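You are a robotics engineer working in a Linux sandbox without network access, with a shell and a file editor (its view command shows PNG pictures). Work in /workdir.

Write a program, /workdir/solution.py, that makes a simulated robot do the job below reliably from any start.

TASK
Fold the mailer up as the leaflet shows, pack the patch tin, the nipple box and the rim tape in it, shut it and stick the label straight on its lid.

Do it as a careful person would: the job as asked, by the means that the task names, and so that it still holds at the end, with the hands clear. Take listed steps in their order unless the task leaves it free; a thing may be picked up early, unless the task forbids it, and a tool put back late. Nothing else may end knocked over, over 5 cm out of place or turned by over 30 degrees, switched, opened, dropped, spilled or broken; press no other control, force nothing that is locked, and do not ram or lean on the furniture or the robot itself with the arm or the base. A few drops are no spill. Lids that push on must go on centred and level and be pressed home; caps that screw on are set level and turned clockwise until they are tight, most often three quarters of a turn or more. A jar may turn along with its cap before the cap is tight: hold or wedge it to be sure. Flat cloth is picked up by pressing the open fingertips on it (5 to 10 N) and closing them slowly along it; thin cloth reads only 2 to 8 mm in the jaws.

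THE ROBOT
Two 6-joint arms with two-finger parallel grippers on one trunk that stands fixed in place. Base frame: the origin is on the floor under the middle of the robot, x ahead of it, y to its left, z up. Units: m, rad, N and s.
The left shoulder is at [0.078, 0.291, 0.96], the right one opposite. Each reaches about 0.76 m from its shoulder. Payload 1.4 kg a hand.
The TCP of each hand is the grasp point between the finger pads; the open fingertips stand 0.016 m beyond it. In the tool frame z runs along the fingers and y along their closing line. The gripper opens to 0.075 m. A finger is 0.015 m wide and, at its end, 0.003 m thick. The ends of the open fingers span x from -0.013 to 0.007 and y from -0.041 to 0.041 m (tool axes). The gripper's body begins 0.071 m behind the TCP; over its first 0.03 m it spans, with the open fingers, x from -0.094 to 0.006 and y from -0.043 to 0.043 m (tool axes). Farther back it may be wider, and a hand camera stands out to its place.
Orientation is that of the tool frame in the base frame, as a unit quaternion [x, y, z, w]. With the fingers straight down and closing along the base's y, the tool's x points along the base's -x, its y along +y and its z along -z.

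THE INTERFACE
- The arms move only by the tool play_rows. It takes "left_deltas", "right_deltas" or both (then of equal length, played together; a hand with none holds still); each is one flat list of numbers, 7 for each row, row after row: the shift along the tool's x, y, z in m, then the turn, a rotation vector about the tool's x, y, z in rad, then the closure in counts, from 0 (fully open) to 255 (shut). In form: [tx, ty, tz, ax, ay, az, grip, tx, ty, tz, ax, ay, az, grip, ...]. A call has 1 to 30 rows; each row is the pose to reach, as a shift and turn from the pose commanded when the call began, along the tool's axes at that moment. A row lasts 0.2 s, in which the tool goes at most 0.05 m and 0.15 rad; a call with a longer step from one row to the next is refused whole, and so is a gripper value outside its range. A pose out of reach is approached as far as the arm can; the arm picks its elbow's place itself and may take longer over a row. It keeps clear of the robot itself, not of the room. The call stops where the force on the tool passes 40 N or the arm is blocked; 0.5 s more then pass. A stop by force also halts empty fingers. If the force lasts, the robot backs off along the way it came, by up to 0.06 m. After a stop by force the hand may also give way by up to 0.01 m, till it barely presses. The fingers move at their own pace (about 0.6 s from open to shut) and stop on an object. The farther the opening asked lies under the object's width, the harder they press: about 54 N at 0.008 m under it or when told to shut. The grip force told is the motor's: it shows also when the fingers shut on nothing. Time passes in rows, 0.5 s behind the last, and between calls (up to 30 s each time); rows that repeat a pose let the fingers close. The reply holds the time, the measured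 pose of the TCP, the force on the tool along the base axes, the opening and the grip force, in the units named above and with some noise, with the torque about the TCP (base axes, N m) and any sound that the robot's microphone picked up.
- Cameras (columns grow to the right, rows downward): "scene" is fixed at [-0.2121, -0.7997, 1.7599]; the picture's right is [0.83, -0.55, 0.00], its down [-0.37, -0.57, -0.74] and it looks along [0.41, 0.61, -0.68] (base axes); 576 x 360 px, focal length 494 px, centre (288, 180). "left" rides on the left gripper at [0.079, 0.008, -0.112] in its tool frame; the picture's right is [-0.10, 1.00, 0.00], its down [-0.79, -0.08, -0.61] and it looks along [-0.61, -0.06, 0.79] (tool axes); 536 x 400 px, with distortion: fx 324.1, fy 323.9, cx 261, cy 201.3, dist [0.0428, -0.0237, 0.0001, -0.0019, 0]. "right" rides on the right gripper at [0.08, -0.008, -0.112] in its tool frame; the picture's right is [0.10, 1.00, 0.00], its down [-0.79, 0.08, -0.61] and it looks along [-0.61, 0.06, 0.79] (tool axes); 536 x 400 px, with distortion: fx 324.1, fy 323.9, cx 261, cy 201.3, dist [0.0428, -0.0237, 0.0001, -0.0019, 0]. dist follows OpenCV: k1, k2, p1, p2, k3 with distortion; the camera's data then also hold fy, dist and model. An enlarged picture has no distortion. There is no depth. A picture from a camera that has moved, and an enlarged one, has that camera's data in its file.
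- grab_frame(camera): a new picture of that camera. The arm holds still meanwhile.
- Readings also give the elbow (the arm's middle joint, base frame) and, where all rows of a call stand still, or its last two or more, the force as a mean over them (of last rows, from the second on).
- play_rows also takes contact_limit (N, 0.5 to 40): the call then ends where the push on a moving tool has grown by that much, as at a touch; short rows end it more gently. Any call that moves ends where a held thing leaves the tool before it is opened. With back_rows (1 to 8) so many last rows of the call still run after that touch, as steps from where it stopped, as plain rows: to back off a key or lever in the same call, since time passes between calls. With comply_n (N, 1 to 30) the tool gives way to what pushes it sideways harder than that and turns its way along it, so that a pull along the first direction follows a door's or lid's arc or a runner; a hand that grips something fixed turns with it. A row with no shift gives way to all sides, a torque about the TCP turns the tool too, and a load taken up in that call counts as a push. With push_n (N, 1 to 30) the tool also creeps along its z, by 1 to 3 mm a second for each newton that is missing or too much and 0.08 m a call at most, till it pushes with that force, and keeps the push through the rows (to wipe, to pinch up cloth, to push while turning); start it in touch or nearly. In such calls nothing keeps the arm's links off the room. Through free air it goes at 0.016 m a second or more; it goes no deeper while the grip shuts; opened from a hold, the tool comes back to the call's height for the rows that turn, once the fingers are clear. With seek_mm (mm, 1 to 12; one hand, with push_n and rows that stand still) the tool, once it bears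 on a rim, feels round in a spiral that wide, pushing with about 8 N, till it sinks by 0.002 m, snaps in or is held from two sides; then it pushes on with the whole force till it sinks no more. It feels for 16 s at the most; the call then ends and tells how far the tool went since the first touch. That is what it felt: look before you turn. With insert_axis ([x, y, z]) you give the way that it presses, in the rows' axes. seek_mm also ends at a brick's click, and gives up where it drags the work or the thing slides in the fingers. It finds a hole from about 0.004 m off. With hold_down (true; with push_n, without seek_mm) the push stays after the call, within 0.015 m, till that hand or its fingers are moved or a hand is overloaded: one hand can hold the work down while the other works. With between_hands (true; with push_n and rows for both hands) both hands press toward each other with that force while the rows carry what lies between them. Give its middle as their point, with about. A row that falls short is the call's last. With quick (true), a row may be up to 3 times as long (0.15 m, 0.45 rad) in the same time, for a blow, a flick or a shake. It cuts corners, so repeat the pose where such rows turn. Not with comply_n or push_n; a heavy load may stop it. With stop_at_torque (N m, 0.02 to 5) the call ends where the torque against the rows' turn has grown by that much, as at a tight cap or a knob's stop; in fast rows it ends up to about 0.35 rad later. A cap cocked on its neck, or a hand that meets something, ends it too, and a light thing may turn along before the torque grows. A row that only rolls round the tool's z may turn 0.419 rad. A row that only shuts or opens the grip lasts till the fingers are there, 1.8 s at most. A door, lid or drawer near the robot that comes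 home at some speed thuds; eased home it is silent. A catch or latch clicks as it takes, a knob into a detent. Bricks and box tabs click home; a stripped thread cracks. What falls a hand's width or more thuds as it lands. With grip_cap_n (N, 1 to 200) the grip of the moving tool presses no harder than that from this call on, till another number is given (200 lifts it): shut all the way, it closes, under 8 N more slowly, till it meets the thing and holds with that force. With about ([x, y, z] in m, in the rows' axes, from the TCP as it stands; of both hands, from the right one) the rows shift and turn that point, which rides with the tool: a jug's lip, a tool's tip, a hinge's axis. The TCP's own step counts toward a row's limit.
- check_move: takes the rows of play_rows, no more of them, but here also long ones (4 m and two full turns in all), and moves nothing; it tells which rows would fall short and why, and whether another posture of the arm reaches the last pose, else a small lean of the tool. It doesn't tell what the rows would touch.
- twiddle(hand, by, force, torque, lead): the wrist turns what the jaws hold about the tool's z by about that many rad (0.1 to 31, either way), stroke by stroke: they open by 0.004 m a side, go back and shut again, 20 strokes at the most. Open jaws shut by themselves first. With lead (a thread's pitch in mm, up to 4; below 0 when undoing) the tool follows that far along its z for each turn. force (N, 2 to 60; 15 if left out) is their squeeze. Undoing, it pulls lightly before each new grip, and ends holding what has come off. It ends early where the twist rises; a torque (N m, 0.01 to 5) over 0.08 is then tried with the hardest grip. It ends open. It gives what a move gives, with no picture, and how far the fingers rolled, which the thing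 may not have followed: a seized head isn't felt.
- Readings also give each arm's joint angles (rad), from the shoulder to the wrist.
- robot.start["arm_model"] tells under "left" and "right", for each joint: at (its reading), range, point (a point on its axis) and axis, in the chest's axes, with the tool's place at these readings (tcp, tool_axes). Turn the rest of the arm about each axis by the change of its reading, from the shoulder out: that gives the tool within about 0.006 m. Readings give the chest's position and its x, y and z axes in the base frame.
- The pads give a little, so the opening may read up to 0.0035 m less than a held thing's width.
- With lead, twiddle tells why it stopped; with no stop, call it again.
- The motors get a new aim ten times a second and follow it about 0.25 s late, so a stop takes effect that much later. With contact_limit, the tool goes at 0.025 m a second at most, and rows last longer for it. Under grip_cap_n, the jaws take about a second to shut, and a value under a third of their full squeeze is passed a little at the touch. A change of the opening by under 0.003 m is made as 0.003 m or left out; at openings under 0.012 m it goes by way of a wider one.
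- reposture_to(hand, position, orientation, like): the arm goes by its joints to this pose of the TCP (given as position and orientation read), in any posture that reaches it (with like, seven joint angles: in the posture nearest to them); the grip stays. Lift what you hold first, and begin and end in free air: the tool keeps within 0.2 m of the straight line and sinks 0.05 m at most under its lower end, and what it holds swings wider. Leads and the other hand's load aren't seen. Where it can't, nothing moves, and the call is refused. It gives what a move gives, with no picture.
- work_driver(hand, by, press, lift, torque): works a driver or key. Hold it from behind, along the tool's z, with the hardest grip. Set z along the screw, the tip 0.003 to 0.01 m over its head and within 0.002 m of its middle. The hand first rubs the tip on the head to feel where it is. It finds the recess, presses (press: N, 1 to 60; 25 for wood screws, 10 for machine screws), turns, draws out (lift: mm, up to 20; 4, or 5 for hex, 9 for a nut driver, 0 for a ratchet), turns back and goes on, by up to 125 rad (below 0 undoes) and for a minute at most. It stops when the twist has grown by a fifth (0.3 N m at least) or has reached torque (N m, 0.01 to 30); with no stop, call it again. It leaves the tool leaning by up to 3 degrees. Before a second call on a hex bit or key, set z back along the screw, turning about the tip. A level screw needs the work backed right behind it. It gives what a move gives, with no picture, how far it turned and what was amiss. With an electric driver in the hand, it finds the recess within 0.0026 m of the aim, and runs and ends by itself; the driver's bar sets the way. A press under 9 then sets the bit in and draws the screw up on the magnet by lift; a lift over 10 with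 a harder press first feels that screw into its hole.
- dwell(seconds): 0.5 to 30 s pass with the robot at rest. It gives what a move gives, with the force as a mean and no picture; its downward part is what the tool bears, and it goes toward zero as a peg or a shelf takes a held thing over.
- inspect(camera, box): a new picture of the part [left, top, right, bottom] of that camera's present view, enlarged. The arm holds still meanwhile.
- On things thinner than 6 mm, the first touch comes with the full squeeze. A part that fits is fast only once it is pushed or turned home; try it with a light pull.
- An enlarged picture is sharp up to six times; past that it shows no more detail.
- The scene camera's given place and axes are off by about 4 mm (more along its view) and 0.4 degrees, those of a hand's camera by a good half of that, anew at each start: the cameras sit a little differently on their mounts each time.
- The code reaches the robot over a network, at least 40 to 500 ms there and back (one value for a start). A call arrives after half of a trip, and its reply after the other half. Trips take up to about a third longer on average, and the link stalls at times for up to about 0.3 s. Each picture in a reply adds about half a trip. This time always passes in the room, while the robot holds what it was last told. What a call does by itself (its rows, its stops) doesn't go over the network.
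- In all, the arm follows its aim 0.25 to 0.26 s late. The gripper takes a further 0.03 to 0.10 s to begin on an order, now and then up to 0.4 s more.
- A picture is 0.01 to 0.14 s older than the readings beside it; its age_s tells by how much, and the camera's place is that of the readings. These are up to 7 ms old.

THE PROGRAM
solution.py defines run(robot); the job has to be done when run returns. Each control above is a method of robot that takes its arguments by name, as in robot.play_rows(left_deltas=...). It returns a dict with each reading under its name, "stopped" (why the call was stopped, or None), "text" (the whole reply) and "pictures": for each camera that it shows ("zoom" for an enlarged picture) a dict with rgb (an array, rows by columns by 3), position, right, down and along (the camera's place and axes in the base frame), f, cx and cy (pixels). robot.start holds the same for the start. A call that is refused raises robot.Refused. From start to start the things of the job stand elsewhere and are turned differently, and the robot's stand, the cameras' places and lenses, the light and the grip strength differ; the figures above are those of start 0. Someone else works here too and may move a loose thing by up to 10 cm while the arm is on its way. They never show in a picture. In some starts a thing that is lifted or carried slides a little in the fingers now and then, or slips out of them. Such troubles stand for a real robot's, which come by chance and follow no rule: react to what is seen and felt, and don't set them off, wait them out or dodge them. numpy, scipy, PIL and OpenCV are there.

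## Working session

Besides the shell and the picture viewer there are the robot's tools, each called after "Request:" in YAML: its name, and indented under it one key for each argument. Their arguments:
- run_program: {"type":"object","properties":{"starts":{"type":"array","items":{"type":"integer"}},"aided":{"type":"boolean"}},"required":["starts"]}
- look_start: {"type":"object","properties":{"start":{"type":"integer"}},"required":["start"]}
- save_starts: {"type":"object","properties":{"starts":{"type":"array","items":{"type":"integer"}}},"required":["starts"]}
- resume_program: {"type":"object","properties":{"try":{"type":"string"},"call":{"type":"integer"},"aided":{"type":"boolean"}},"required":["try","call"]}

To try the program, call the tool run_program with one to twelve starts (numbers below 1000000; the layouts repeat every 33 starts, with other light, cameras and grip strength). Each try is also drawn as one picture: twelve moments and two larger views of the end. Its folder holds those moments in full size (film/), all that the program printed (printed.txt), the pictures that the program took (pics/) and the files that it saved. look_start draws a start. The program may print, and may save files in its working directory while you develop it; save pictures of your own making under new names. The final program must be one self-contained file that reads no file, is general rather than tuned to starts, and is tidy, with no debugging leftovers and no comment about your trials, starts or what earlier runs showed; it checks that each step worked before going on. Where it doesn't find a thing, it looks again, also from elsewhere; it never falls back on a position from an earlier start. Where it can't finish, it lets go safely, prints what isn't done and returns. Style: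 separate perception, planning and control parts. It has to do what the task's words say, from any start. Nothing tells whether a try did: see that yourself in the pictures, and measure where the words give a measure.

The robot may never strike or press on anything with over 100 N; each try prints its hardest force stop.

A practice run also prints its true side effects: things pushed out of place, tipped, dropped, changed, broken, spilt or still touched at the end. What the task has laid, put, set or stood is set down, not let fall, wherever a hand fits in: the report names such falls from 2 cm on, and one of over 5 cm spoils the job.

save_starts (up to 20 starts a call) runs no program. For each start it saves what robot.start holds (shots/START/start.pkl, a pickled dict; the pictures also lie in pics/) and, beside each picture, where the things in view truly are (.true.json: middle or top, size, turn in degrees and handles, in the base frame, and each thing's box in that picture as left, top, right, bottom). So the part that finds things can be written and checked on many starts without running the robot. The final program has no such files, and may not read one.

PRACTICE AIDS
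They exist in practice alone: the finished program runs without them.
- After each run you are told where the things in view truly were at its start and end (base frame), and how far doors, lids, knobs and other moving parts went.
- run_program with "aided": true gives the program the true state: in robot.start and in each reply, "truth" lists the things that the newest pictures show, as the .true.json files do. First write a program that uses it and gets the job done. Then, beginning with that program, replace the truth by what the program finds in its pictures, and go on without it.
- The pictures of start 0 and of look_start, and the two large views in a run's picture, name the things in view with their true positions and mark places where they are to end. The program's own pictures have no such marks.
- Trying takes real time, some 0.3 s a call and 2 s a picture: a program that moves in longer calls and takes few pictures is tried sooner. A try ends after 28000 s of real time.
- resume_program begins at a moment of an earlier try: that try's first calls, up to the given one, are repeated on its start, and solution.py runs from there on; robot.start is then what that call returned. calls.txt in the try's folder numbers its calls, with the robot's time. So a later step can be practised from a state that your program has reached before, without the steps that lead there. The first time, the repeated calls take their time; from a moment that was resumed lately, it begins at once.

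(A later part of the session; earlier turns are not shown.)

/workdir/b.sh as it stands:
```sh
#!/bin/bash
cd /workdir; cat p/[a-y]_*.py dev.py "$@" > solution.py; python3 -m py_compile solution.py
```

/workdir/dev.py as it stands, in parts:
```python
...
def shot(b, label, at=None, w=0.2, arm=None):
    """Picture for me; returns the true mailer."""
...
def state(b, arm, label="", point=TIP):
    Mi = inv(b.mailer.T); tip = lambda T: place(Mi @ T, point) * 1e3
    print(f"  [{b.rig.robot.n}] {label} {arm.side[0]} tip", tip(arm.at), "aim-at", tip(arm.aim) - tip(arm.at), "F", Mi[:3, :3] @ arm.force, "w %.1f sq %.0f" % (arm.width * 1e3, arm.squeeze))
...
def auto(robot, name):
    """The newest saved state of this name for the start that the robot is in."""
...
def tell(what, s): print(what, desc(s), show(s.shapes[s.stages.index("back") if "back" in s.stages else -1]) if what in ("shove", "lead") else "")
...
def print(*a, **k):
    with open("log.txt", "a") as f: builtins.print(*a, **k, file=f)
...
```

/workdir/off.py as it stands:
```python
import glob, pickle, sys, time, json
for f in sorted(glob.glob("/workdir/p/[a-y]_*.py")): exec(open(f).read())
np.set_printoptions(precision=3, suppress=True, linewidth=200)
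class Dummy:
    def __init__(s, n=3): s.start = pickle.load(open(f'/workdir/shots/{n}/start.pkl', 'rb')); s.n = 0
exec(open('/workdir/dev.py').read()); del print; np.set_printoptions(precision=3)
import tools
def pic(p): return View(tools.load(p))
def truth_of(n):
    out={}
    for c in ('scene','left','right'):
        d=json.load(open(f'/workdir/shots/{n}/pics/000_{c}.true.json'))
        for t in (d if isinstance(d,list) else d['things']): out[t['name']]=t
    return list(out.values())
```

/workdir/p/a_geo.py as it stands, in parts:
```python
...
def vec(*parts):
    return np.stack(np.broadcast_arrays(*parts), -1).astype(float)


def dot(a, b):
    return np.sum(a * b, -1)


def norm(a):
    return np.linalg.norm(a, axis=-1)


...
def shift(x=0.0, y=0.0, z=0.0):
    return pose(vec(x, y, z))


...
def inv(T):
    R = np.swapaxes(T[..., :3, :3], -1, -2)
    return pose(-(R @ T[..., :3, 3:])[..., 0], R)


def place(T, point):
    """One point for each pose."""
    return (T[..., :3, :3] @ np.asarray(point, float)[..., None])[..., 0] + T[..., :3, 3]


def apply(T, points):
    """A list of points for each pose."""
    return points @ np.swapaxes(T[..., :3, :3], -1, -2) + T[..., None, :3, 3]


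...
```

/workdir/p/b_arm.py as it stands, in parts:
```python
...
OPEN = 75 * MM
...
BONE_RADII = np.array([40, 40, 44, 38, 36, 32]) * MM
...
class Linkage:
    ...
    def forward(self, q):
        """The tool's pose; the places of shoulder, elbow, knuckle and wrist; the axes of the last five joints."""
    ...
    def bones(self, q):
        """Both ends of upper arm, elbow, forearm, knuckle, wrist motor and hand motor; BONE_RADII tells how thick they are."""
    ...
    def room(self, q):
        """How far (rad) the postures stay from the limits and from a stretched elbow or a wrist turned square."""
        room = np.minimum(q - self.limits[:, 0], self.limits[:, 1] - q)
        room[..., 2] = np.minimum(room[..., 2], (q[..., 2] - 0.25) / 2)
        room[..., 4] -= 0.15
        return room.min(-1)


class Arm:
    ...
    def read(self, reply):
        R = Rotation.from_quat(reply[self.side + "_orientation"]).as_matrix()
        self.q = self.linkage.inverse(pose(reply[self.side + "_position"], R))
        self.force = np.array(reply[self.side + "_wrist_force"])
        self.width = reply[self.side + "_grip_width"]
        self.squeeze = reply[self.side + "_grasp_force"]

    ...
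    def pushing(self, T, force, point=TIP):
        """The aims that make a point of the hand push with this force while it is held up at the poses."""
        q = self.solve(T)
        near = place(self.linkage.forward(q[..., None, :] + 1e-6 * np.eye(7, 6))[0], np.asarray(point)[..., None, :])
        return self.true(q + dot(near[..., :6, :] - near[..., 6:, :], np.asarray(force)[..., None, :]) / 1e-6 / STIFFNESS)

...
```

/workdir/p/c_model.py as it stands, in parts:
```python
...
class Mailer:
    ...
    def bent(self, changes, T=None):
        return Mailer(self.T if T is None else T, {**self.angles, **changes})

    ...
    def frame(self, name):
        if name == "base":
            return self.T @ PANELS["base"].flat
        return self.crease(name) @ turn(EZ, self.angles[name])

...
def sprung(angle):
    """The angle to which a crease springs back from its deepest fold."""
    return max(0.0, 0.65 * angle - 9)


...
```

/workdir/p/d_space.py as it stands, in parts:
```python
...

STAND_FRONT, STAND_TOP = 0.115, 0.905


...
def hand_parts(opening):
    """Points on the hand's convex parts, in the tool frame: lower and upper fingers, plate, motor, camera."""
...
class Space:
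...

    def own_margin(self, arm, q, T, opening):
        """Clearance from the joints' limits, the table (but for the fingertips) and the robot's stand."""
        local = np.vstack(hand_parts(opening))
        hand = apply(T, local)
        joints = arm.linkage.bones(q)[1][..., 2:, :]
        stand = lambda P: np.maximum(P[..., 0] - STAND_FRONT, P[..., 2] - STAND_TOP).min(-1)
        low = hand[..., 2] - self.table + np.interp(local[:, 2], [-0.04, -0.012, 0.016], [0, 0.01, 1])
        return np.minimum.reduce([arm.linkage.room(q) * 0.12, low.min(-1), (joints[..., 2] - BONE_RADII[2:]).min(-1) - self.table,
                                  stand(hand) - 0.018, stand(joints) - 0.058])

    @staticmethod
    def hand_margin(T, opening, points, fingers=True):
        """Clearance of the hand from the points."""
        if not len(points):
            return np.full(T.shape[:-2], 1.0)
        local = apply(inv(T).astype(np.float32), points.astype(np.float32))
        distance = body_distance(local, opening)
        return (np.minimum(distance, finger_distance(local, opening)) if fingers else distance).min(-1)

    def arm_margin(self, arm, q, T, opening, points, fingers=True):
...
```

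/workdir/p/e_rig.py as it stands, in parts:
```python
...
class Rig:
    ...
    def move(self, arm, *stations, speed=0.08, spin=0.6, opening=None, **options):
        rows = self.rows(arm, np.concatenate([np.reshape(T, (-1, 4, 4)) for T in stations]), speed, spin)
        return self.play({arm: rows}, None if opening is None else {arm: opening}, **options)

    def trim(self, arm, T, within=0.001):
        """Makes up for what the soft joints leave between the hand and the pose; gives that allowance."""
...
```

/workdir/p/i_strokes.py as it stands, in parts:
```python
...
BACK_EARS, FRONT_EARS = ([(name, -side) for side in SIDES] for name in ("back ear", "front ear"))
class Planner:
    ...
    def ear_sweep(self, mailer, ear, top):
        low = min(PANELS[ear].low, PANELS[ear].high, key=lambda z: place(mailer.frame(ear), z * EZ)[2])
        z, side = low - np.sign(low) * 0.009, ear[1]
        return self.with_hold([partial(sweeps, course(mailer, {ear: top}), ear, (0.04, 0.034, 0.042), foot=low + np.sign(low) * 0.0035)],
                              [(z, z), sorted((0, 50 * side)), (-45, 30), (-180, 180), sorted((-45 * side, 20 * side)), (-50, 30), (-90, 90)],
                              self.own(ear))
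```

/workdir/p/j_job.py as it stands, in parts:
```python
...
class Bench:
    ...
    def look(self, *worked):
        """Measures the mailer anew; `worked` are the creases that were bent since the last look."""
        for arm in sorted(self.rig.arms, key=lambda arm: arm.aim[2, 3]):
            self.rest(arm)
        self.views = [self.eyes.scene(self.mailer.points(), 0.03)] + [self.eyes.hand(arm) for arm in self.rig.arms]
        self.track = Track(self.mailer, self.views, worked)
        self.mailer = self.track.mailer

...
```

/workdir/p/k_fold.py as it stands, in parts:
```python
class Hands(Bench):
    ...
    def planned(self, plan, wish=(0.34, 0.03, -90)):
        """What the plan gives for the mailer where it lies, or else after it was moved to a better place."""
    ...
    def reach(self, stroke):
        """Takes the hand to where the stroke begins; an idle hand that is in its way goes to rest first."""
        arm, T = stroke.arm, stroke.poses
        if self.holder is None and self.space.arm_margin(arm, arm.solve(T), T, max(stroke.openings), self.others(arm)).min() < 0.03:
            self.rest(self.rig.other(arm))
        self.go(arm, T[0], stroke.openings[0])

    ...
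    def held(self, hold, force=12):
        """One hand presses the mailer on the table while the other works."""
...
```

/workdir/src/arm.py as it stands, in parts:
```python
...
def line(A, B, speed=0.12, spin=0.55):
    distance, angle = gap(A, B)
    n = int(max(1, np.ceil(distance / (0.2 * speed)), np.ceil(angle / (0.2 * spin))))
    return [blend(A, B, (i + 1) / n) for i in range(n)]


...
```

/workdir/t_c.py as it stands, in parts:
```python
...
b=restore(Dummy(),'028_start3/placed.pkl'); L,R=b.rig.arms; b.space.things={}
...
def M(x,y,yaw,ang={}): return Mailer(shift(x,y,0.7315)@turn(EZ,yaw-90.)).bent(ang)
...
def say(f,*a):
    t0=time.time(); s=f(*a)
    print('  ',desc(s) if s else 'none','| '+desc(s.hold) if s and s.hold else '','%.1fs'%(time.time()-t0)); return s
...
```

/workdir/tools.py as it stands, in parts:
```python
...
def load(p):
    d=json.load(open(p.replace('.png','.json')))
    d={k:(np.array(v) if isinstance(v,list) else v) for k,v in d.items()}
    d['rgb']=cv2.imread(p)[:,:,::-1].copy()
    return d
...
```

```bash
cd /workdir && cut -c1-900 runs/040_start6/log.txt | tail -5; cat > t_body.py <<'EOF'
exec(open('/workdir/t_c.py').read())
data,links=pickle.load(open('runs/040_start6/body.dat','rb'))
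for a,l in zip((L,R),links): a.linkage.__dict__.update(l)
print(L.linkage.foot,L.linkage.shoulder,L.linkage.links,L.linkage.wrist, L.linkage.limits)
A={'left':L,'right':R}
hit=[(A[d[0]],d[2]) for d in data if d[2] is not None and 'body' in d[3]]
free=[(A[d[0]],d[1]) for d in data if d[2] is not None or d[3].startswith('every')]
print(len(hit),len(free))
names=['lowf1','lowf2','upf1','upf2','plate','motor','camera']
def feats(a,q):
    T=a.linkage.forward(q)[0]; parts=[apply(T,p) for p in hand_parts(OPEN)]
    s,e=a.linkage.bones(q); out={}
    H=np.vstack(parts); 
    bone=np.linspace(s[2:],e[2:],8)
    def prim(f):
        h=[f(p).min() for p in parts]; b=(f(bone.reshape(-1,3)).reshape(8,-1).min(0)-BONE_RADII[2:])
        return np.r_[h,b]
    box=lambda P,lo,hi:(lambda d:norm(d.clip(0))+np.minimum(d.max(-1),0))(np.maximum(lo-P,P-hi))
    out['shelf']=prim(lambda P:box(P,np.array([-1,-0.4,0]),np.array([0.115,0.4,0.905])))
    out['mast']=prim(lambda P:np.hypot(P[:,0],P[:,1]))
    f=a.linkage.foot
    out['foot']=prim(lambda P:np.hypot(np.hypot(P[:,0]-f[0],P[:,1]-f[1]),(P[:,2]-0.96).clip(0)))
    seg=lambda P,a_,b_:(lambda t:norm(P-a_-t[:,None]*(b_-a_)))(((P-a_)@(b_-a_)/dot(b_-a_,b_-a_)).clip(0,1))
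    out['upper']=prim(lambda P:seg(P,s[0],e[0])); out['upper'][7]=1
    out['fore']=prim(lambda P:seg(P,s[2],e[2])); out['fore'][7:]=1; out['fore'][5]=1
    return out
FH=[feats(*h) for h in hit]; FF=[feats(*h) for h in free]
nm=names+['forearm','knuckle','wristm','handm']
for k in FH[0]:
    M_=np.array([f[k] for f in FF]); print(k,'least free',dict(zip(nm,(np.sort(M_,0)[1]*1e3).round().astype(int).tolist())))
lo={k:np.sort(np.array([f[k] for f in FF]),0)[1] for k in FH[0]}
from collections import Counter
ex=[min(((f[k][i]-lo[k][i],k,nm[i]) for k in f for i in range(11))) for f in FH]
for key,n in Counter(e[1:] for e in ex).most_common(): print(key,n,np.percentile([e[0]*1e3 for e in ex if e[1:]==key],(10,50,90,100)).round())
EOF
python3 t_body.py
```

```text
from /workdir/runs/036_start6/front.pkl
[(('right', True, 'every row is in reach'), 552), (('left', True, 'every row is in reach'), 522), (('left', False, "the arm would meet the robot's body"), 161), (('right', False, "the arm would meet the robot's body"), 126), (('right', False, 'joint '), 10), (('left', False, 'joint '), 7)]
[0.06  0.3   0.919] [0.02 0.96] [0.264 0.252 0.074] [-0.044  0.    -0.166] [[-3.019  2.583]
 [-1.536  2.059]
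 [-0.205  2.814]
 [-1.296  1.776]
 [-1.536  1.536]
 [-2.059  2.059]]
287 1378
shelf least free {'lowf1': -47, 'lowf2': -25, 'upf1': -32, 'upf2': -44, 'plate': -41, 'motor': 8, 'camera': -45, 'forearm': 26, 'knuckle': 7, 'wristm': -11, 'handm': 4}
mast least free {'lowf1': 51, 'lowf2': 68, 'upf1': 40, 'upf2': 60, 'plate': 32, 'motor': 25, 'camera': 14, 'forearm': -22, 'knuckle': -3, 'wristm': -13, 'handm': 29}
foot least free {'lowf1': 40, 'lowf2': 40, 'upf1': 39, 'upf2': 40, 'plate': 38, 'motor': 84, 'camera': 43, 'forearm': 74, 'knuckle': 76, 'wristm': 79, 'handm': 82}
upper least free {'lowf1': 24, 'lowf2': 23, 'upf1': 24, 'upf2': 23, 'plate': 22, 'motor': 66, 'camera': 25, 'forearm': 1000, 'knuckle': 58, 'wristm': 64, 'handm': 63}
fore least free {'lowf1': 163, 'lowf2': 170, 'upf1': 150, 'upf2': 155, 'plate': 115, 'motor': 1000, 'camera': 73, 'forearm': 1000, 'knuckle': 1000, 'wristm': 1000, 'handm': 1000}
('fore', 'forearm') 262 [0. 0. 0. 0.]
('upper', 'camera') 2 [-5. -3. -1. -0.]
('foot', 'camera') 2 [-2. -1. -1. -1.]
('upper', 'lowf1') 2 [-6. -4. -1. -0.]
('upper', 'handm') 1 [-3. -3. -3. -3.]
('shelf', 'camera') 1 [-0. -0. -0. -0.]
('shelf', 'knuckle') 1 [-1. -1. -1. -1.]
('mast', 'forearm') 1 [-4. -4. -4. -4.]
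('mast', 'handm') 1 [-37. -37. -37. -37.]
('fore', 'upf1') 1 [-0. -0. -0. -0.]
('shelf', 'lowf2') 1 [-9. -9. -9. -9.]
('shelf', 'handm') 1 [-8. -8. -8. -8.]
('shelf', 'wristm') 1 [-4. -4. -4. -4.]
('shelf', 'upf1') 1 [-15. -15. -15. -15.]
('foot', 'lowf2') 1 [-1. -1. -1. -1.]
('upper', 'wristm') 1 [-5. -5. -5. -5.]
('shelf', 'motor') 1 [-1. -1. -1. -1.]
('upper', 'upf1') 1 [-0. -0. -0. -0.]
('foot', 'plate') 1 [-0. -0. -0. -0.]
('mast', 'plate') 1 [-4. -4. -4. -4.]
('upper', 'plate') 1 [-1. -1. -1. -1.]
('upper', 'lowf2') 1 [-12. -12. -12. -12.]
('mast', 'wristm') 1 [-2. -2. -2. -2.]
```

```bash
cd /workdir && cat > t_body.py <<'EOF'
exec(open('/workdir/t_c.py').read())
from scipy.optimize import least_squares
data,links=pickle.load(open('runs/040_start6/body.dat','rb'))
for a,l in zip((L,R),links): a.linkage.__dict__.update(l)
A={'left':L,'right':R}
hit=[(A[d[0]],d[2]) for d in data if d[2] is not None and 'body' in d[3]]
free=[(A[d[0]],d[1]) for d in data if d[2] is not None or d[3].startswith('every')]
local=np.vstack(hand_parts(OPEN)); lab=sum([[n]*len(p) for n,p in zip(['lowf','lowf','upf','upf','plate','motor','camera'],hand_parts(OPEN))],[])+['forearm','knuckle','wristm','handm']*8
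def pts(a,q):
    T=a.linkage.forward(q)[0]; s,e=a.linkage.bones(q)
    P=np.vstack([apply(T,local),np.linspace(s[2:],e[2:],8).reshape(-1,3)])*[1,a.sign,1]
    return P,s*[1,a.sign,1],e*[1,a.sign,1]
rad=np.r_[np.zeros(len(local)),np.tile(BONE_RADII[2:],8)]; lab=np.array(lab)
def pack(l): return [np.array(c) for c in zip(*[pts(*h) for h in l])]
H,F=pack(hit),pack(free)
box=lambda P,lo,hi:(lambda d:norm(d.clip(0))+np.minimum(d.max(-1),0))(np.maximum(lo-P,P-hi))
def dist(D,x):
    P,s,e=D; out=[]
    out.append(box(P,np.array([-1,-x[1],x[3]]),np.array([x[0],x[1],x[2]]))-rad)
    out.append(box(P,np.array([-1,-x[5],0]),np.array([x[4],x[5],2]))-rad)
    out.append(np.hypot(np.hypot(P[...,0]-0.06,P[...,1]-0.3),np.maximum(P[...,2]-0.96,0.88-P[...,2]).clip(0))-x[6]-rad)
    w=(e[:,0]-s[:,0])[:,None]; t=(dot(P-s[:,:1],w)/dot(w,w)).clip(0,1); d=norm(P-s[:,:1]-t[...,None]*w)-x[7]-rad; d[:,lab=='forearm']=1; out.append(d)
    return np.stack(out,1)
def res(x): return np.r_[dist(H,x).min((1,2)),3*dist(F,x).min((1,2)).clip(None,0)]
for x0 in ([0.09,0.35,0.89,0.84,0.02,0.02,0.04,0.025],[0.07,0.33,0.87,0.80,0.0,0.03,0.04,0.025]):
    r=least_squares(res,x0,loss='soft_l1',f_scale=0.003); x=r.x; print((x*1e3).round(),r.cost)
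d=dist(H,x); from collections import defaultdict; g=defaultdict(list)
for k in range(len(d)):
    i,j=np.unravel_index(d[k].argmin(),d[k].shape); g[['shelf','mast','foot','upper'][i],str(lab[j])].append((d[k].min()*1e3,H[0][k,j]))
for k,v in sorted(g.items()): print(k,len(v),np.percentile([a for a,_ in v],(0,10,50,90,100)).round(), [(p*1e3).round().astype(int).tolist() for a,p in sorted(v,key=lambda t:-t[0])[:2]])
print('free',np.sort(dist(F,x).min((1,2)))[:12]*1e3)
EOF
python3 t_body.py
```

```text
[167. 445. 881. 879. -18. -18.  40.  23.] 0.004725084450595504
[141. 424. 854. 789. -29.  27.  41.  24.] 0.011270860562587758
('foot', 'camera') 6 [ 0.  1. 11. 21. 22.] [[121, 314, 936], [72, 240, 958]]
('foot', 'lowf') 3 [ 2.  5. 17. 20. 20.] [[109, 274, 985], [118, 300, 880]]
('foot', 'plate') 4 [-3. -2. -1. 13. 19.] [[107, 310, 997], [84, 326, 979]]
('foot', 'upf') 1 [17. 17. 17. 17. 17.] [[70, 342, 999]]
('mast', 'forearm') 3 [-1. -1.  3.  8.  9.] [[24, 24, 1119], [18, -27, 1073]]
('shelf', 'camera') 27 [-9. -6.  5. 20. 21.] [[162, 9, 857], [155, 390, 869]]
('shelf', 'knuckle') 1 [10. 10. 10. 10. 10.] [[160, -77, 898]]
('shelf', 'lowf') 156 [-23.  -7.  15.  20.  24.] [[165, 59, 852], [164, 140, 854]]
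('shelf', 'plate') 36 [-6. -3. 12. 19. 25.] [[128, 448, 784], [153, 432, 873]]
('shelf', 'upf') 20 [-21.  -4.  14.  19.  20.] [[160, -18, 854], [155, 52, 867]]
('upper', 'camera') 16 [-5.  0. 11. 19. 28.] [[104, 357, 954], [97, 269, 1003]]
('upper', 'lowf') 5 [-13. -11.  -1.  23.  23.] [[98, 245, 964], [115, 275, 983]]
('upper', 'plate') 7 [-2. -2. 17. 24. 27.] [[60, 229, 959], [83, 245, 984]]
('upper', 'upf') 2 [-1.  1. 10. 18. 20.] [[121, 299, 976], [97, 283, 971]]
free [-22.885 -20.53  -13.66  -12.381 -12.207 -11.75  -11.71  -11.528 -10.648 -10.396 -10.078  -9.897]
```

```bash
cd /workdir && cat >> t_body.py <<'EOF'
img=np.full((620,1240,3),255,np.uint8)
def put(P,col,r=1):
    for p in P:
        if abs(p[1])<0.25 and abs(p[1])>0.06: cv2.circle(img,(int(p[0]*1500+100),int(600-(p[2]-0.7)*1500)),r,col,-1)
        if 0.76<p[2]<0.89: cv2.circle(img,(int(p[0]*800+700),int(600-(p[1]+0.25)*700)),r,col,-1)
hand=slice(0,len(local))
P=F[0][:,hand].reshape(-1,3); put(P[P[:,0]<0.25],(200,200,200))
for k in range(len(H[0])):
    P=H[0][k,hand]; i=box(P,np.array([-1,-0.4,0]),np.array([0.1,0.4,0.88])).argmin(); put([P[i]],(0,0,255),2)
for v in np.arange(0,0.3,0.05): cv2.line(img,(int(v*1500+100),0),(int(v*1500+100),620),(255,150,0)); cv2.line(img,(int(v*800+700),0),(int(v*800+700),620),(255,150,0)); cv2.putText(img,'%.2f'%v,(int(v*1500+100),12),0,0.4,(0,0,0))
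for v in np.arange(0.7,1.1,0.05): cv2.line(img,(0,int(600-(v-0.7)*1500)),(600,int(600-(v-0.7)*1500)),(255,150,0)); cv2.putText(img,'%.2f'%v,(0,int(600-(v-0.7)*1500)),0,0.4,(0,0,0))
for v in np.arange(-0.2,0.61,0.1): cv2.line(img,(620,int(600-(v+0.25)*700)),(1000,int(600-(v+0.25)*700)),(255,150,0)); cv2.putText(img,'%.1f'%v,(1000,int(600-(v+0.25)*700)),0,0.4,(0,0,0))
cv2.imwrite('v/a.png',img)
EOF
python3 t_body.py >/dev/null
```

```text
(no output)
```

View /workdir/v/a.png

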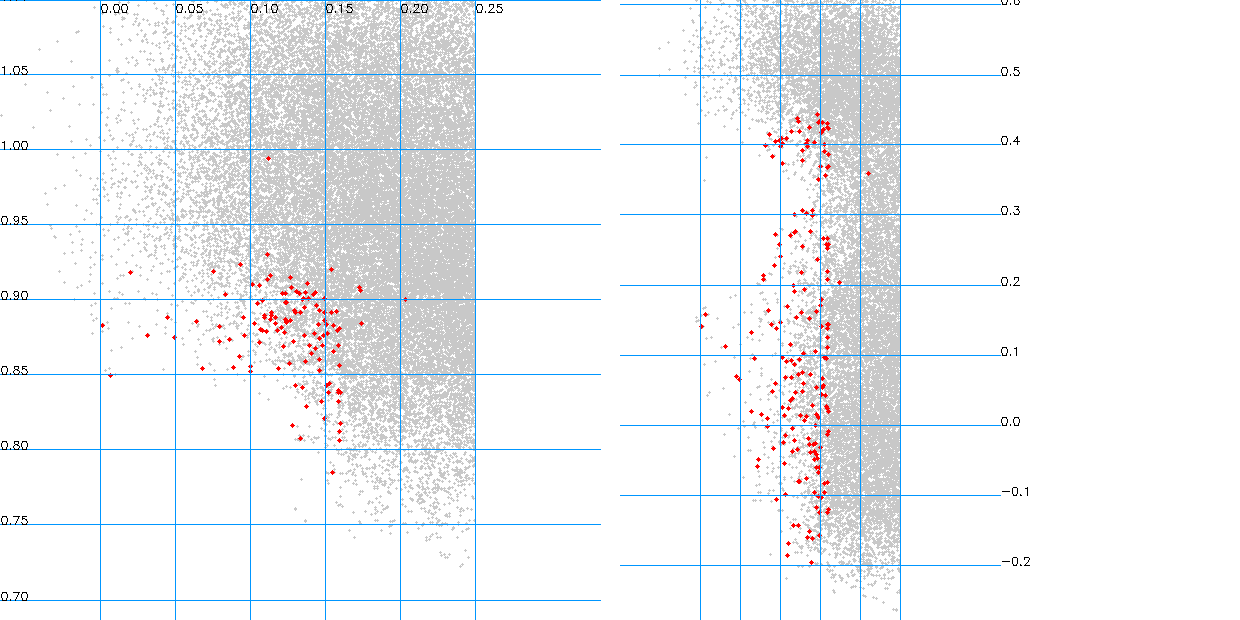

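```bash
cd /workdir && python3 - <<'EOF'
s=open('t_body.py').read()
s=s[:s.index("def dist(D,x)")]
s+='''
groups=['lowf','upf','plate','motor','camera','forearm','knuckle','wristm','handm']
# per part: where do free samples' points never go
for g in groups:
    P=F[0][:,lab==g].reshape(-1,3); r=rad[lab==g][0]; row=[]
    for x0,x1 in ((-0.05,0.05),(0.05,0.1),(0.1,0.12),(0.12,0.14),(0.14,0.15),(0.15,0.16),(0.16,0.17),(0.17,0.18)):
        m=(P[:,0]-r>x0)&(P[:,0]-r<x1)&(np.abs(P[:,1])<0.38); z=np.sort(P[m,2]-r)[:3]; row.append((z*1e3).round().astype(int).tolist())
    print(g,row)
tip=(lab=='lowf')&(np.r_[local[:,2],np.zeros(32)]>0.01)
for name,sel in (('tips',tip),('low rest',(lab=='lowf')&~tip&(np.r_[local[:,2],np.zeros(32)]>-0.02))):
    P=F[0][:,sel].reshape(-1,3); m=(P[:,0]<0.15)&(np.abs(P[:,1])<0.38); print(name,(P[m][np.argsort(P[m,2])[:12]]*1e3).round().astype(int).tolist())
'''
open('t_body2.py','w').write(s)
EOF
python3 t_body2.py
```

```text
lowf [[850, 851, 853], [845, 849, 851], [830, 832, 834], [741, 742, 752], [733, 734, 798], [763, 765, 778], [757, 758, 758], [751, 753, 757]]
upf [[877, 881, 881], [843, 849, 850], [834, 846, 849], [809, 813, 828], [798, 807, 812], [800, 803, 803], [742, 758, 766], [765, 773, 779]]
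plate [[865, 878, 881], [847, 854, 855], [838, 857, 858], [815, 829, 831], [792, 805, 810], [772, 787, 790], [746, 764, 769], [770, 783, 788]]
motor [[927, 930, 934], [914, 916, 918], [906, 908, 914], [896, 898, 899], [876, 876, 878], [858, 872, 877], [838, 857, 857], [838, 838, 838]]
camera [[854, 875, 877], [846, 857, 860], [847, 848, 848], [848, 852, 853], [835, 838, 847], [816, 837, 844], [819, 836, 839], [813, 819, 834]]
forearm [[982, 984, 988], [938, 971, 978], [915, 928, 930], [890, 892, 925], [924, 930, 960], [933, 940, 956], [935, 944, 958], [925, 939, 945]]
knuckle [[934, 938, 943], [924, 928, 934], [884, 892, 893], [861, 863, 870], [856, 865, 868], [849, 850, 859], [829, 832, 839], [849, 858, 893]]
wristm [[894, 900, 902], [890, 897, 904], [886, 927, 932], [860, 863, 863], [858, 873, 873], [862, 867, 874], [831, 834, 864], [835, 839, 844]]
handm [[909, 913, 918], [900, 905, 909], [903, 908, 912], [856, 858, 861], [840, 845, 846], [829, 834, 835], [829, 847, 852], [800, 805, 810]]
tips [[145, 294, 733], [144, 291, 734], [138, 296, 741], [138, 294, 742], [137, 219, 752], [137, 216, 753], [130, 221, 761], [130, 218, 761], [136, 252, 779], [134, 250, 780], [136, 13, 786], [134, 13, 787]]
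low rest [[145, -21, 798], [138, -22, 800], [149, 253, 807], [146, 247, 809], [150, 149, 813], [145, 10, 814], [138, 9, 817], [150, 115, 818], [148, 265, 822], [145, 105, 824], [149, 110, 827], [142, -24, 829]]
```

```bash
cd /workdir && python3 - <<'EOF'
s=open('t_body.py').read()
s=s[:s.index("def dist(D,x)")]
s+='''
TH=np.array([a.linkage.forward(q)[0] for a,q in hit]); TF=np.array([a.linkage.forward(q)[0] for a,q in free])
sH=np.array([a.sign for a,q in hit]); sF=np.array([a.sign for a,q in free])
img=np.full((620,1500,3),255,np.uint8)
for n,pt in enumerate(([0,0,0],[0,0,-0.04],[-0.044,0,-0.075])):
    for T,s_,col,r in ((TF,sF,(170,170,170),1),(TH,sH,(0,0,255),2)):
        for p,s in zip(place(T,pt),s_):
            if abs(p[1])<0.36 and p[0]<0.27: cv2.circle(img,(int(p[0]*1500+60+500*n),int(600-(p[2]-0.7)*1500)),r,col,-1)
    for v in np.arange(0,0.3,0.05): cv2.line(img,(int(v*1500+60+500*n),0),(int(v*1500+60+500*n),620),(255,150,0)); cv2.putText(img,'%.2f'%v,(int(v*1500+60+500*n),12),0,0.4,(0,0,0))
for v in np.arange(0.7,1.1,0.05): cv2.line(img,(0,int(600-(v-0.7)*1500)),(1500,int(600-(v-0.7)*1500)),(255,150,0)); cv2.putText(img,'%.2f'%v,(0,int(600-(v-0.7)*1500)),0,0.4,(0,0,0))
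cv2.imwrite('v/a.png',img)
'''
open('t_body2.py','w').write(s)
EOF
python3 t_body2.py
```

```text
(no output)
```

View /workdir/v/a.png

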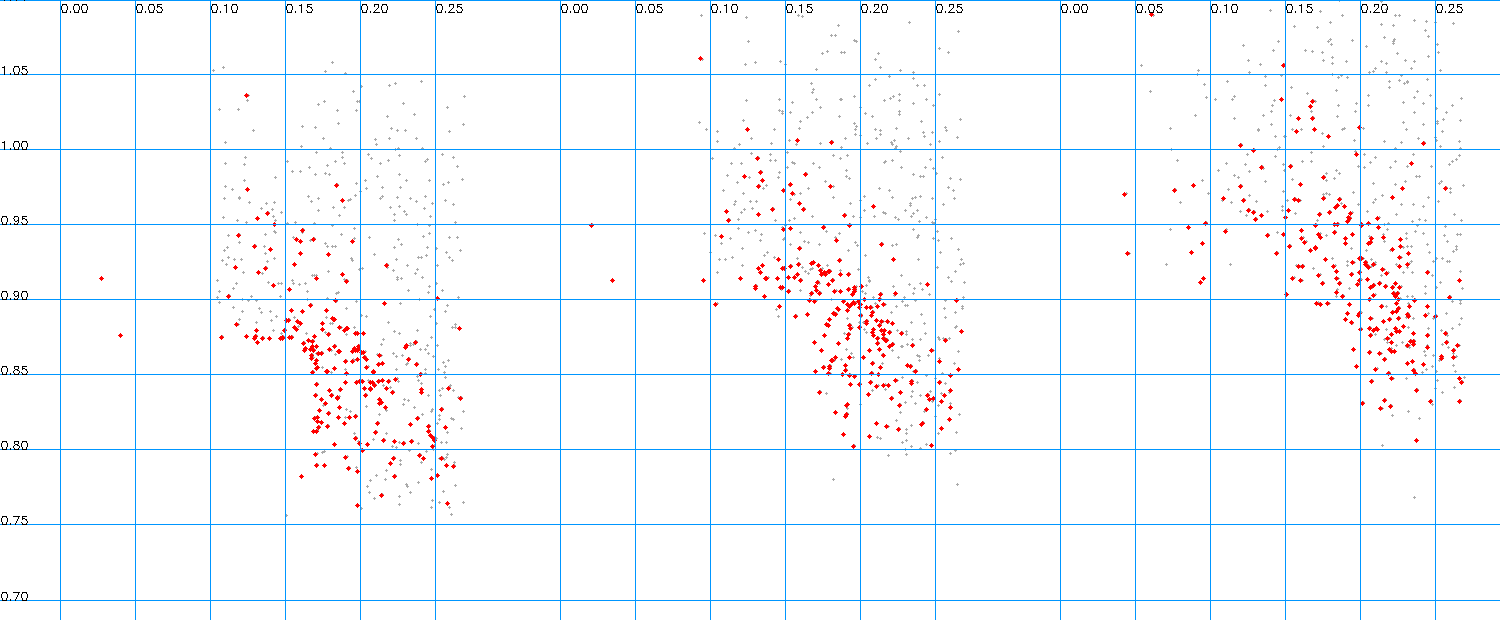

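```bash
cd /workdir && python3 - <<'EOF'
s=open('t_body.py').read()
s=s[:s.index("def dist(D,x)")]
s+='''
def dist(D):
    P,s,e=D; out=[]
    out.append(box(P,np.array([-1,-0.42,0]),np.array([0.145,0.42,0.85]))-rad-0.016)
    out.append(np.hypot(P[...,0],P[...,1])-rad-0.045)
    out.append(np.hypot(np.hypot(P[...,0]-0.06,P[...,1]-0.3),(P[...,2]-0.96).clip(0))-0.065-rad)
    w=(e[:,0]-s[:,0])[:,None]; t=(dot(P-s[:,:1],w)/dot(w,w)).clip(0,1); d=norm(P-s[:,:1]-t[...,None]*w)-0.05-rad; d[:,lab=='forearm']=1; out.append(d)
    return np.stack(out,1)
d=dist(H); from collections import defaultdict; g=defaultdict(list)
for k in range(len(d)):
    i,j=np.unravel_index(d[k].argmin(),d[k].shape); g[['shelf','mast','foot','upper'][i],str(lab[j])].append((d[k].min()*1e3,H[0][k,j]))
for k,v in sorted(g.items()): print(k,len(v),np.percentile([a for a,_ in v],(0,10,50,90,100)).round(), [(p*1e3).round().astype(int).tolist() for a,p in sorted(v,key=lambda t:-t[0])[:2]])
'''
open('t_body2.py','w').write(s)
EOF
python3 t_body2.py
```

```text
('foot', 'camera') 5 [-24. -23. -16.  -6.  -2.] [[121, 314, 936], [95, 340, 922]]
('foot', 'lowf') 2 [-22. -21. -15.  -8.  -7.] [[118, 300, 880], [103, 302, 937]]
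('foot', 'plate') 2 [-11. -10.  -8.  -5.  -5.] [[107, 310, 997], [111, 319, 923]]
('foot', 'upf') 2 [-7. -7. -7. -6. -6.] [[100, 257, 874], [70, 342, 999]]
('mast', 'camera') 1 [-8. -8. -8. -8. -8.] [[37, -1, 972]]
('mast', 'forearm') 3 [-70. -70. -68. -53. -49.] [[37, -14, 1129], [21, -3, 1098]]
('mast', 'wristm') 4 [-60. -59. -49. -32. -28.] [[53, 3, 1026], [35, 20, 1000]]
('shelf', 'camera') 24 [-21. -19.  -9.   3.   7.] [[79, 213, 873], [166, 405, 843]]
('shelf', 'lowf') 149 [-33. -26.  -1.   2.   9.] [[141, -167, 875], [169, -6, 847]]
('shelf', 'plate') 32 [-24. -22.  -8.   0.   1.] [[158, 25, 861], [162, -90, 850]]
('shelf', 'upf') 21 [-33. -20.  -0.   5.   9.] [[109, 445, 756], [150, -66, 870]]
('upper', 'camera') 19 [-31. -25. -15.  -6.   2.] [[104, 357, 954], [72, 240, 958]]
('upper', 'lowf') 6 [-39. -36. -16.  -3.  -3.] [[98, 245, 964], [115, 275, 983]]
('upper', 'plate') 15 [-28. -28. -11.  -0.   3.] [[53, 371, 969], [60, 229, 959]]
('upper', 'upf') 2 [-27. -25. -16.  -8.  -6.] [[121, 299, 976], [97, 283, 971]]
```

```bash
cd /workdir && python3 - <<'EOF'
s=open('p/d_space.py').read()
s=s.replace('''STAND_FRONT, STAND_TOP = 0.115, 0.905
''','''SHELF = np.array([0.145, 0.42, 0.85])


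def stand_distance(P):
    """Clearance of points from the shelf that carries the arms, and from the mast on it."""
    beyond = vec(P[..., 0], np.abs(P[..., 1]), P[..., 2]) - SHELF
    return np.minimum(norm(beyond.clip(0)) + beyond.max(-1).clip(None, 0) - 0.019, norm(P[..., :2]) - 0.035)
''')
old=s[s.index("    def own_margin"):s.index("    @staticmethod\n    def hand_margin")]
new='''    def own_margin(self, arm, q, T, opening):
        """Clearance from the joints' limits, the table (but for the fingertips), the robot's stand and the upper arm."""
        local = np.vstack(hand_parts(opening))
        hand = apply(T, local)
        starts, ends = arm.linkage.bones(q)
        joints, shoulder, upper = ends[..., 2:, :], starts[..., :1, :], ends[..., :1, :] - starts[..., :1, :]
        along = (dot(hand - shoulder, upper) / dot(upper, upper)).clip(-0.2, 1)
        low = hand[..., 2] - self.table + np.interp(local[:, 2], [-0.04, -0.012, 0.016], [0, 0.01, 1])
        hand_room = np.minimum.reduce([low, stand_distance(hand), norm(hand - shoulder - along[..., None] * upper) - 0.056])
        joint_room = np.minimum(joints[..., 2] - self.table, stand_distance(joints)) - BONE_RADII[2:]
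        return np.minimum.reduce([arm.linkage.room(q) * 0.12, hand_room.min(-1), joint_room.min(-1)])

'''
s=s.replace(old,new)
open('p/d_space.py','w').write(s)
EOF
grep -n "STAND_" p/*.py; cat > t1.py <<'EOF'
exec(open('/workdir/t_c.py').read())
data,links=pickle.load(open('runs/040_start6/body.dat','rb'))
A={'left':L,'right':R}
m=[b.space.own_margin(A[d[0]],d[2],A[d[0]].linkage.forward(d[2])[0],OPEN) for d in data if d[2] is not None and 'body' in d[3]]
print(np.sort(m)[-15:]*1e3)
for x in (0.33,0.35,0.37,0.39):
    print(x)
    m=M(x,0.02,0,{'front':82,'back':82})
    for ear in BACK_EARS+FRONT_EARS:
        say(PL.ear_sweep,m,ear,138); m=m.bent({ear:80})
EOF
python3 t1.py; cat truth.py | head -50
```

```text
[1.085 1.168 1.242 1.507 1.869 1.964 1.996 2.2   2.45  3.364 3.493 4.923 5.199 5.808 5.971]
0.33
   left beL [-0.019, -48, -33, -80, 20, 12, 59] room 14 | right base [0.079, -0.035, 0.0, 8, 0.267] room 16 0.8s
   right beR [0.019, 45, -26, -86, -8, 6, -65] room 13 | left base [-0.182, -0.007, 35, 0.281, 0.298] room 18 0.8s
   left feL [0.019, -30, 23, 19, -8, -19, -48] room 8 | right base [0.079, -0.035, 0.0, 8, 0.267] room 16 0.8s
   right feR [-0.019, 28, 26, -180, 10, -26, 11] room 9 | left base [-0.176, -0.004, 49, 0.843, 0.235] room 19 0.8s
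0.35
   left beL [-0.019, -46, 5, -118, 2, -34, 81] room 9 | right base [0.045, -0.03, 0.0, 11, 0.385] room 16 0.9s
   right beR [0.019, 42, -27, -88, -9, 2, -68] room 13 | left base [-0.178, -0.003, 49, -15, 0.377] room 20 0.8s
   left feL [0.019, -37, 18, 26, -0.459, -23, -66] room 7 | right base [0.084, -0.025, 0.0, 13, 0.032] room 16 0.8s
   right feR [-0.019, 38, -7, -138, 19, -19, 35] room 10 | left base [-0.153, -0.004, 84, -2, 0.172] room 17 0.8s
0.37
   left beL [-0.019, -50, 12, -100, 15, -29, 87] room 16 | right base [0.057, -0.033, 0.0, 8, 0.065] room 16 0.9s
   right beR [0.019, 42, -27, -88, -9, 2, -68] room 13 | left base [-0.178, -0.003, 49, -15, 0.377] room 20 0.8s
   left feL [0.019, -39, -3, -55, -2, -5, 20] room 10 | right base [0.084, -0.025, 0.0, 13, 0.032] room 16 0.9s
   right feR [-0.019, 35, -2, -109, 15, -22, -16] room 10 | left base [-0.153, -0.004, 84, -2, 0.172] room 17 0.9s
0.39
   left beL [-0.019, -50, 12, -100, 15, -29, 87] room 16 | right base [0.057, -0.033, 0.0, 8, 0.065] room 15 0.9s
   right beR [0.019, 42, -27, -88, -9, 2, -68] room 13 | left base [-0.178, -0.003, 49, -15, 0.377] room 20 0.9s
   left feL [0.019, -40, -12, -64, 2, 11, 51] room 15 | right base [0.084, -0.025, 0.0, 13, 0.032] room 16 1.1s
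   right feR [-0.019, 43, -17, -117, 18, -7, 28] room 11 | left base [-0.153, -0.004, 84, -2, 0.172] room 17 1.0s
FLAT={'mailer':{'centre':(0,0)},'front wall':{'centre':(0,-92.9),'pivot':(0,-56.5)},'back wall':{'centre':(0,92.9),'pivot':(0,56.5)},'lid':{'centre':(0,183.8),'pivot':(0,129.2)}}
for sd_,sg in (('left',-1),('right',1)):
    for n_,d_ in {'front ear':{'centre':(110.1,-91.7),'pivot':(84.8,-93.8)},'back ear':{'centre':(110.1,91.7),'pivot':(84.8,93.8)},'outer wall':{'centre':(125.05,0),'pivot':(88.3,0)},'wall top':{'centre':(164.7,0),'pivot':(161.3,0)},'inner wall':{'centre':(204.15,0),'pivot':(168,0)}}.items():
        FLAT[sd_+' '+n_]={k:(sg*v[0],v[1]) for k,v in d_.items()}
def crease_of(name):
    n=name.replace('mailer ',''); side={'left':-1,'right':1}.get(n.split()[0])
    if side: n=n.split(' ',1)[1]
    n={'front wall':'front','back wall':'back','outer wall':'outer','wall top':'top','inner wall':'inner','lid wing':'wing','tuck flap':'flap','lid flap':'flap'}.get(n,n)
    return (n,side) if side else n
def true_mailer(truth, last=None):
    """Mailer from a truth list (angles not listed are kept from `last`)."""
    ang=dict(last.angles) if last else dict.fromkeys(CREASES,0.0)
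    for t in truth:
        if 'now' in t and t['name'].startswith('mailer'): ang[crease_of(t['name'])]=t['now']
    fr=Mailer(np.eye(4),ang).frames(); A,B=[],[]
    for t in truth:
        n=t['name'].replace('mailer ','')
        for k,v in FLAT.get(n,{}).items():
            c='base' if n=='mailer' else crease_of(t['name'])
            if k in t and (k=='pivot' or all(abs(ang[x])<3 for x in lineage(c))):
                A.append(place(fr[c]@inv(PANELS[c].flat),vec(*v,0)*MM)[:2]); B.append(t[k][:2])
    if len(A)<3:
        t=[t for t in truth if t['name']=='mailer']
        return Mailer(shift(*t[0]['centre'][:2],0.7315)@turn(EZ,t[0]['yaw']) if t else last.T,ang)
    A,B=np.array(A),np.array(B); a,b=A-A.mean(0),B-B.mean(0)
    th=np.degrees(np.arctan2((a[:,0]*b[:,1]-a[:,1]*b[:,0]).sum(),(a*b).sum())); R=turn(EZ,th)
    return Mailer(shift(*(B.mean(0)-R[:2,:2]@A.mean(0)),0.7315)@R,ang)
def tag(name): return name if isinstance(name,str) else ''.join(w[0] for w in name[0].split())+'_LR'[(name[1]>0)+1]
def show(m, least=0.6):
    return f"at {m.T[0,3]*1e3:.1f},{m.T[1,3]*1e3:.1f},{heading(m.T)+90:.1f} "+" ".join(f"{tag(k)}={v:.0f}" for k,v in m.angles.items() if abs(v)>least)
def draw(view, m, T=None, scale=1):
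    im=cv2.resize(view.rgb[:,:,::-1],None,fx=scale,fy=scale,interpolation=cv2.INTER_CUBIC); e=Edges(m,view,view.T if T is None else T)
    h=cv2.resize(view.hidden,None,fx=scale,fy=scale,interpolation=cv2.INTER_NEAREST)>0; im[h]=(im[h]*0.7+[70,0,0]).astype(np.uint8)
    miss,w=e.match(view,np.maximum(1.5*e.scale,1.5))
    for p,ww,c in zip(e.pixels,w,e.cut): cv2.circle(im,tuple(((p+.5)*scale*4-2).astype(int)),4,(0,0,255) if ww==0 else (0,255,0) if c else (255,255,0),-1,cv2.LINE_AA,2)
    return im
def true_things(truth):
    """Poses (on the table) of tray and feeder from a truth list."""
    d={t['name']:t for t in truth}; out={}
    P=np.array([d[n]['centre'][:2] for n in ('patch tin','nipple box','rim tape')]); ax=np.linalg.svd(P-P.mean(0))[2][0]
    out['tray']=shift(*P.mean(0),0.73)@turn(EZ,np.degrees(np.arctan2(ax[1],ax[0])))
    if 'label' in d: out['feeder']=shift(*d['label']['centre'][:2],0.73)@turn(EZ,d['label']['yaw'])@shift(0,0.037,0)
    return out
def true_points(truth):
    t=true_things(truth); out={'tray':block_points(t['tray'],(0.24,0.12,0.02))}
    if 'feeder' in t: out['feeder']=np.vstack([block_points(t['feeder'],(0.12,0.118,0.075)),block_points(t['feeder']@shift(0,-0.037,0.074),(0.1,0.092,0.001))])
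    return out
```

```bash
cd /workdir && cat > x/h1.py <<'EOF'

def step_sweep(b, stroke, force=3):
    rig, arm, there = b.rig, stroke.arm, stroke["there"]; tell("sweep", stroke)
    shapes = stroke.shapes[-len(there):]
    push = np.array([shape.frame(stroke.panel)[:3, 1] for shape in shapes])
    at = place(inv(b.mailer.T) @ b.mailer.frame(stroke.panel), [0, 0, 0]) * 1e3
    with b.held(stroke.hold):
        shot(b, "held", at, 0.12)
        b.reach(stroke); rig.trim(arm, stroke["in"][0], 0.002); shot(b, "in", at, 0.12)
        rig.move(arm, stroke["under"], there[0], speed=0.04); state(b, arm); shot(b, "under", at, 0.12)
        aims = arm.pushing(there, push * force * np.linspace(0.2, 1, len(there))[:, None])
        for i in range(1, len(there), 2):
            rig.move(arm, aims[i:i + 2], speed=0.06); state(b, arm, "plan %.0f" % shapes[min(i + 1, len(there) - 1)][stroke.panel]); shot(b, "sw", at, 0.12)
        back = there[:len(there) * 2 // 5:-1]
        rig.move(arm, back, speed=0.1); shot(b, "back", at, 0.12)
        rig.move(arm, back[-1] @ shift(z=-0.07), speed=0.1); shot(b, "out", at, 0.12)
    b.mailer = b.mailer.bent({stroke.panel: sprung(stroke.shapes[-1][stroke.panel])})
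    b.look(stroke.panel)

@guarded
def run(robot):
    b = auto(robot, "walls")
    for ear in [BACK_EARS[1], FRONT_EARS[1], FRONT_EARS[0]]:
        step_sweep(b, b.planned(lambda m: b.planner.ear_sweep(m, ear, 138), (0.37, 0.02, -90)))
EOF
./b.sh x/h1.py
```

```text
(no output)
```

Request:
resume_program:
  try: "039_start15"
  call: 154
  aided: true

```text
start 15: the program ran to its end; ended at 435 s after 93 calls; force stops 0; side effects: none; picture: runs/041_start15/film.png
truly, at the start (base frame, m): mailer middle [0.409, -0.049, 0.731], turned -115.0 degrees; patch tin middle [0.408, -0.476, 0.742], turned -153.0 degrees; mailer inside top [0.413, -0.051, 0.733], turned -115.0 degrees; nipple box middle [0.379, -0.41, 0.742], turned -162.0 degrees; rim tape middle [0.354, -0.34, 0.742], turned -157.0 degrees; label middle [0.332, 0.328, 0.805], turned -93.0 degrees; blue nipple driver middle [0.412, 0.49, 0.796], turned -90.0 degrees; label feeder middle [0.369, 0.326, 0.767], turned -93.0 degrees; driver holder middle [0.41, 0.49, 0.753], turned -90.0 degrees; mailer right inner wall middle [0.323, -0.234, 0.731], turned to 0.0 degrees (shut 90.0, open 0.0); spares tray middle [0.38, -0.407, 0.736], turned -157.0 degrees; mailer right wall top middle [0.339, -0.199, 0.731], turned to 0.0 degrees (shut 90.0, open 0.0); plug rack middle [0.285, 0.53, 0.741], turned -90.0 degrees; mailer right outer wall middle [0.356, -0.163, 0.731], turned to -0.0 degrees (shut 90.0, open 0.0); mailer right back ear middle [0.446, -0.188, 0.731], turned to 0.0 degrees (shut 90.0, open 0.0); mailer right front ear middle [0.28, -0.11, 0.731], turned to -0.0 degrees (shut 90.0, open 0.0)
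truly, at the end (base frame, m): mailer middle [0.35, -0.022, 0.733], turned -94.0 degrees; patch tin middle [0.408, -0.476, 0.742], turned -153.0 degrees; mailer inside top [0.354, -0.022, 0.734], turned -94.0 degrees; nipple box middle [0.379, -0.41, 0.742], turned -162.0 degrees; rim tape middle [0.354, -0.34, 0.742], turned -157.0 degrees; label middle [0.332, 0.328, 0.805], turned -93.0 degrees; mailer right lid wing middle [0.441, -0.134, 0.852], turned to 0.3 degrees (shut 90.0, open 0.0); mailer right back ear middle [0.388, -0.117, 0.773], turned to 73.8 degrees (shut 90.0, open 0.0); mailer tuck flap middle [0.478, -0.033, 0.936], turned to 0.0 degrees (shut 90.0, open 0.0); mailer left lid wing middle [0.455, 0.074, 0.854], turned to 0.1 degrees (shut 90.0, open 0.0); mailer right front ear middle [0.266, -0.108, 0.769], turned to 74.7 degrees (shut 90.0, open 0.0); mailer left front ear middle [0.268, 0.094, 0.747], turned to -6.8 degrees (shut 90.0, open 0.0); mailer right inner wall middle [0.336, -0.225, 0.732], turned to -0.1 degrees (shut 90.0, open 0.0); mailer right wall top middle [0.338, -0.186, 0.732], turned to 0.1 degrees (shut 90.0, open 0.0); mailer lid middle [0.448, -0.03, 0.853], turned to -0.2 degrees (shut 90.0, open 0.0); mailer right outer wall middle [0.341, -0.146, 0.732], turned to 0.8 degrees (shut 90.0, open 0.0)
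truly, parts that move: mailer right inner wall turns from 90 (shut) to 0 (open) degrees: 0 at the start, -0.1 to 0 on the way, -0.1 at the end; mailer right wall top turns from 90 (shut) to 0 (open) degrees: 0 at the start, 0 to 0.1 on the way, 0.1 at the end; mailer right outer wall turns from 90 (shut) to 0 (open) degrees: -0 at the start, -0.1 to 7.2 on the way, 0.8 at the end; mailer right back ear turns from 90 (shut) to 0 (open) degrees: 0 at the start, -1.1 to 143.4 on the way, 73.8 at the end; mailer right front ear turns from 90 (shut) to 0 (open) degrees: -0 at the start, -22.9 to 146 on the way, 74.7 at the end; mailer front wall turns from 90 (shut) to 0 (open) degrees: 0 at the start, 0 to 146.5 on the way, 25.1 at the end; mailer left front ear turns from 90 (shut) to 0 (open) degrees: -0 at the start, -31.9 to -0 on the way, -6.8 at the end; mailer left outer wall turns from 90 (shut) to 0 (open) degrees: -0 at the start, -3.8 to 2.3 on the way, -0.6 at the end
real 142 s, cpu 15 s
```

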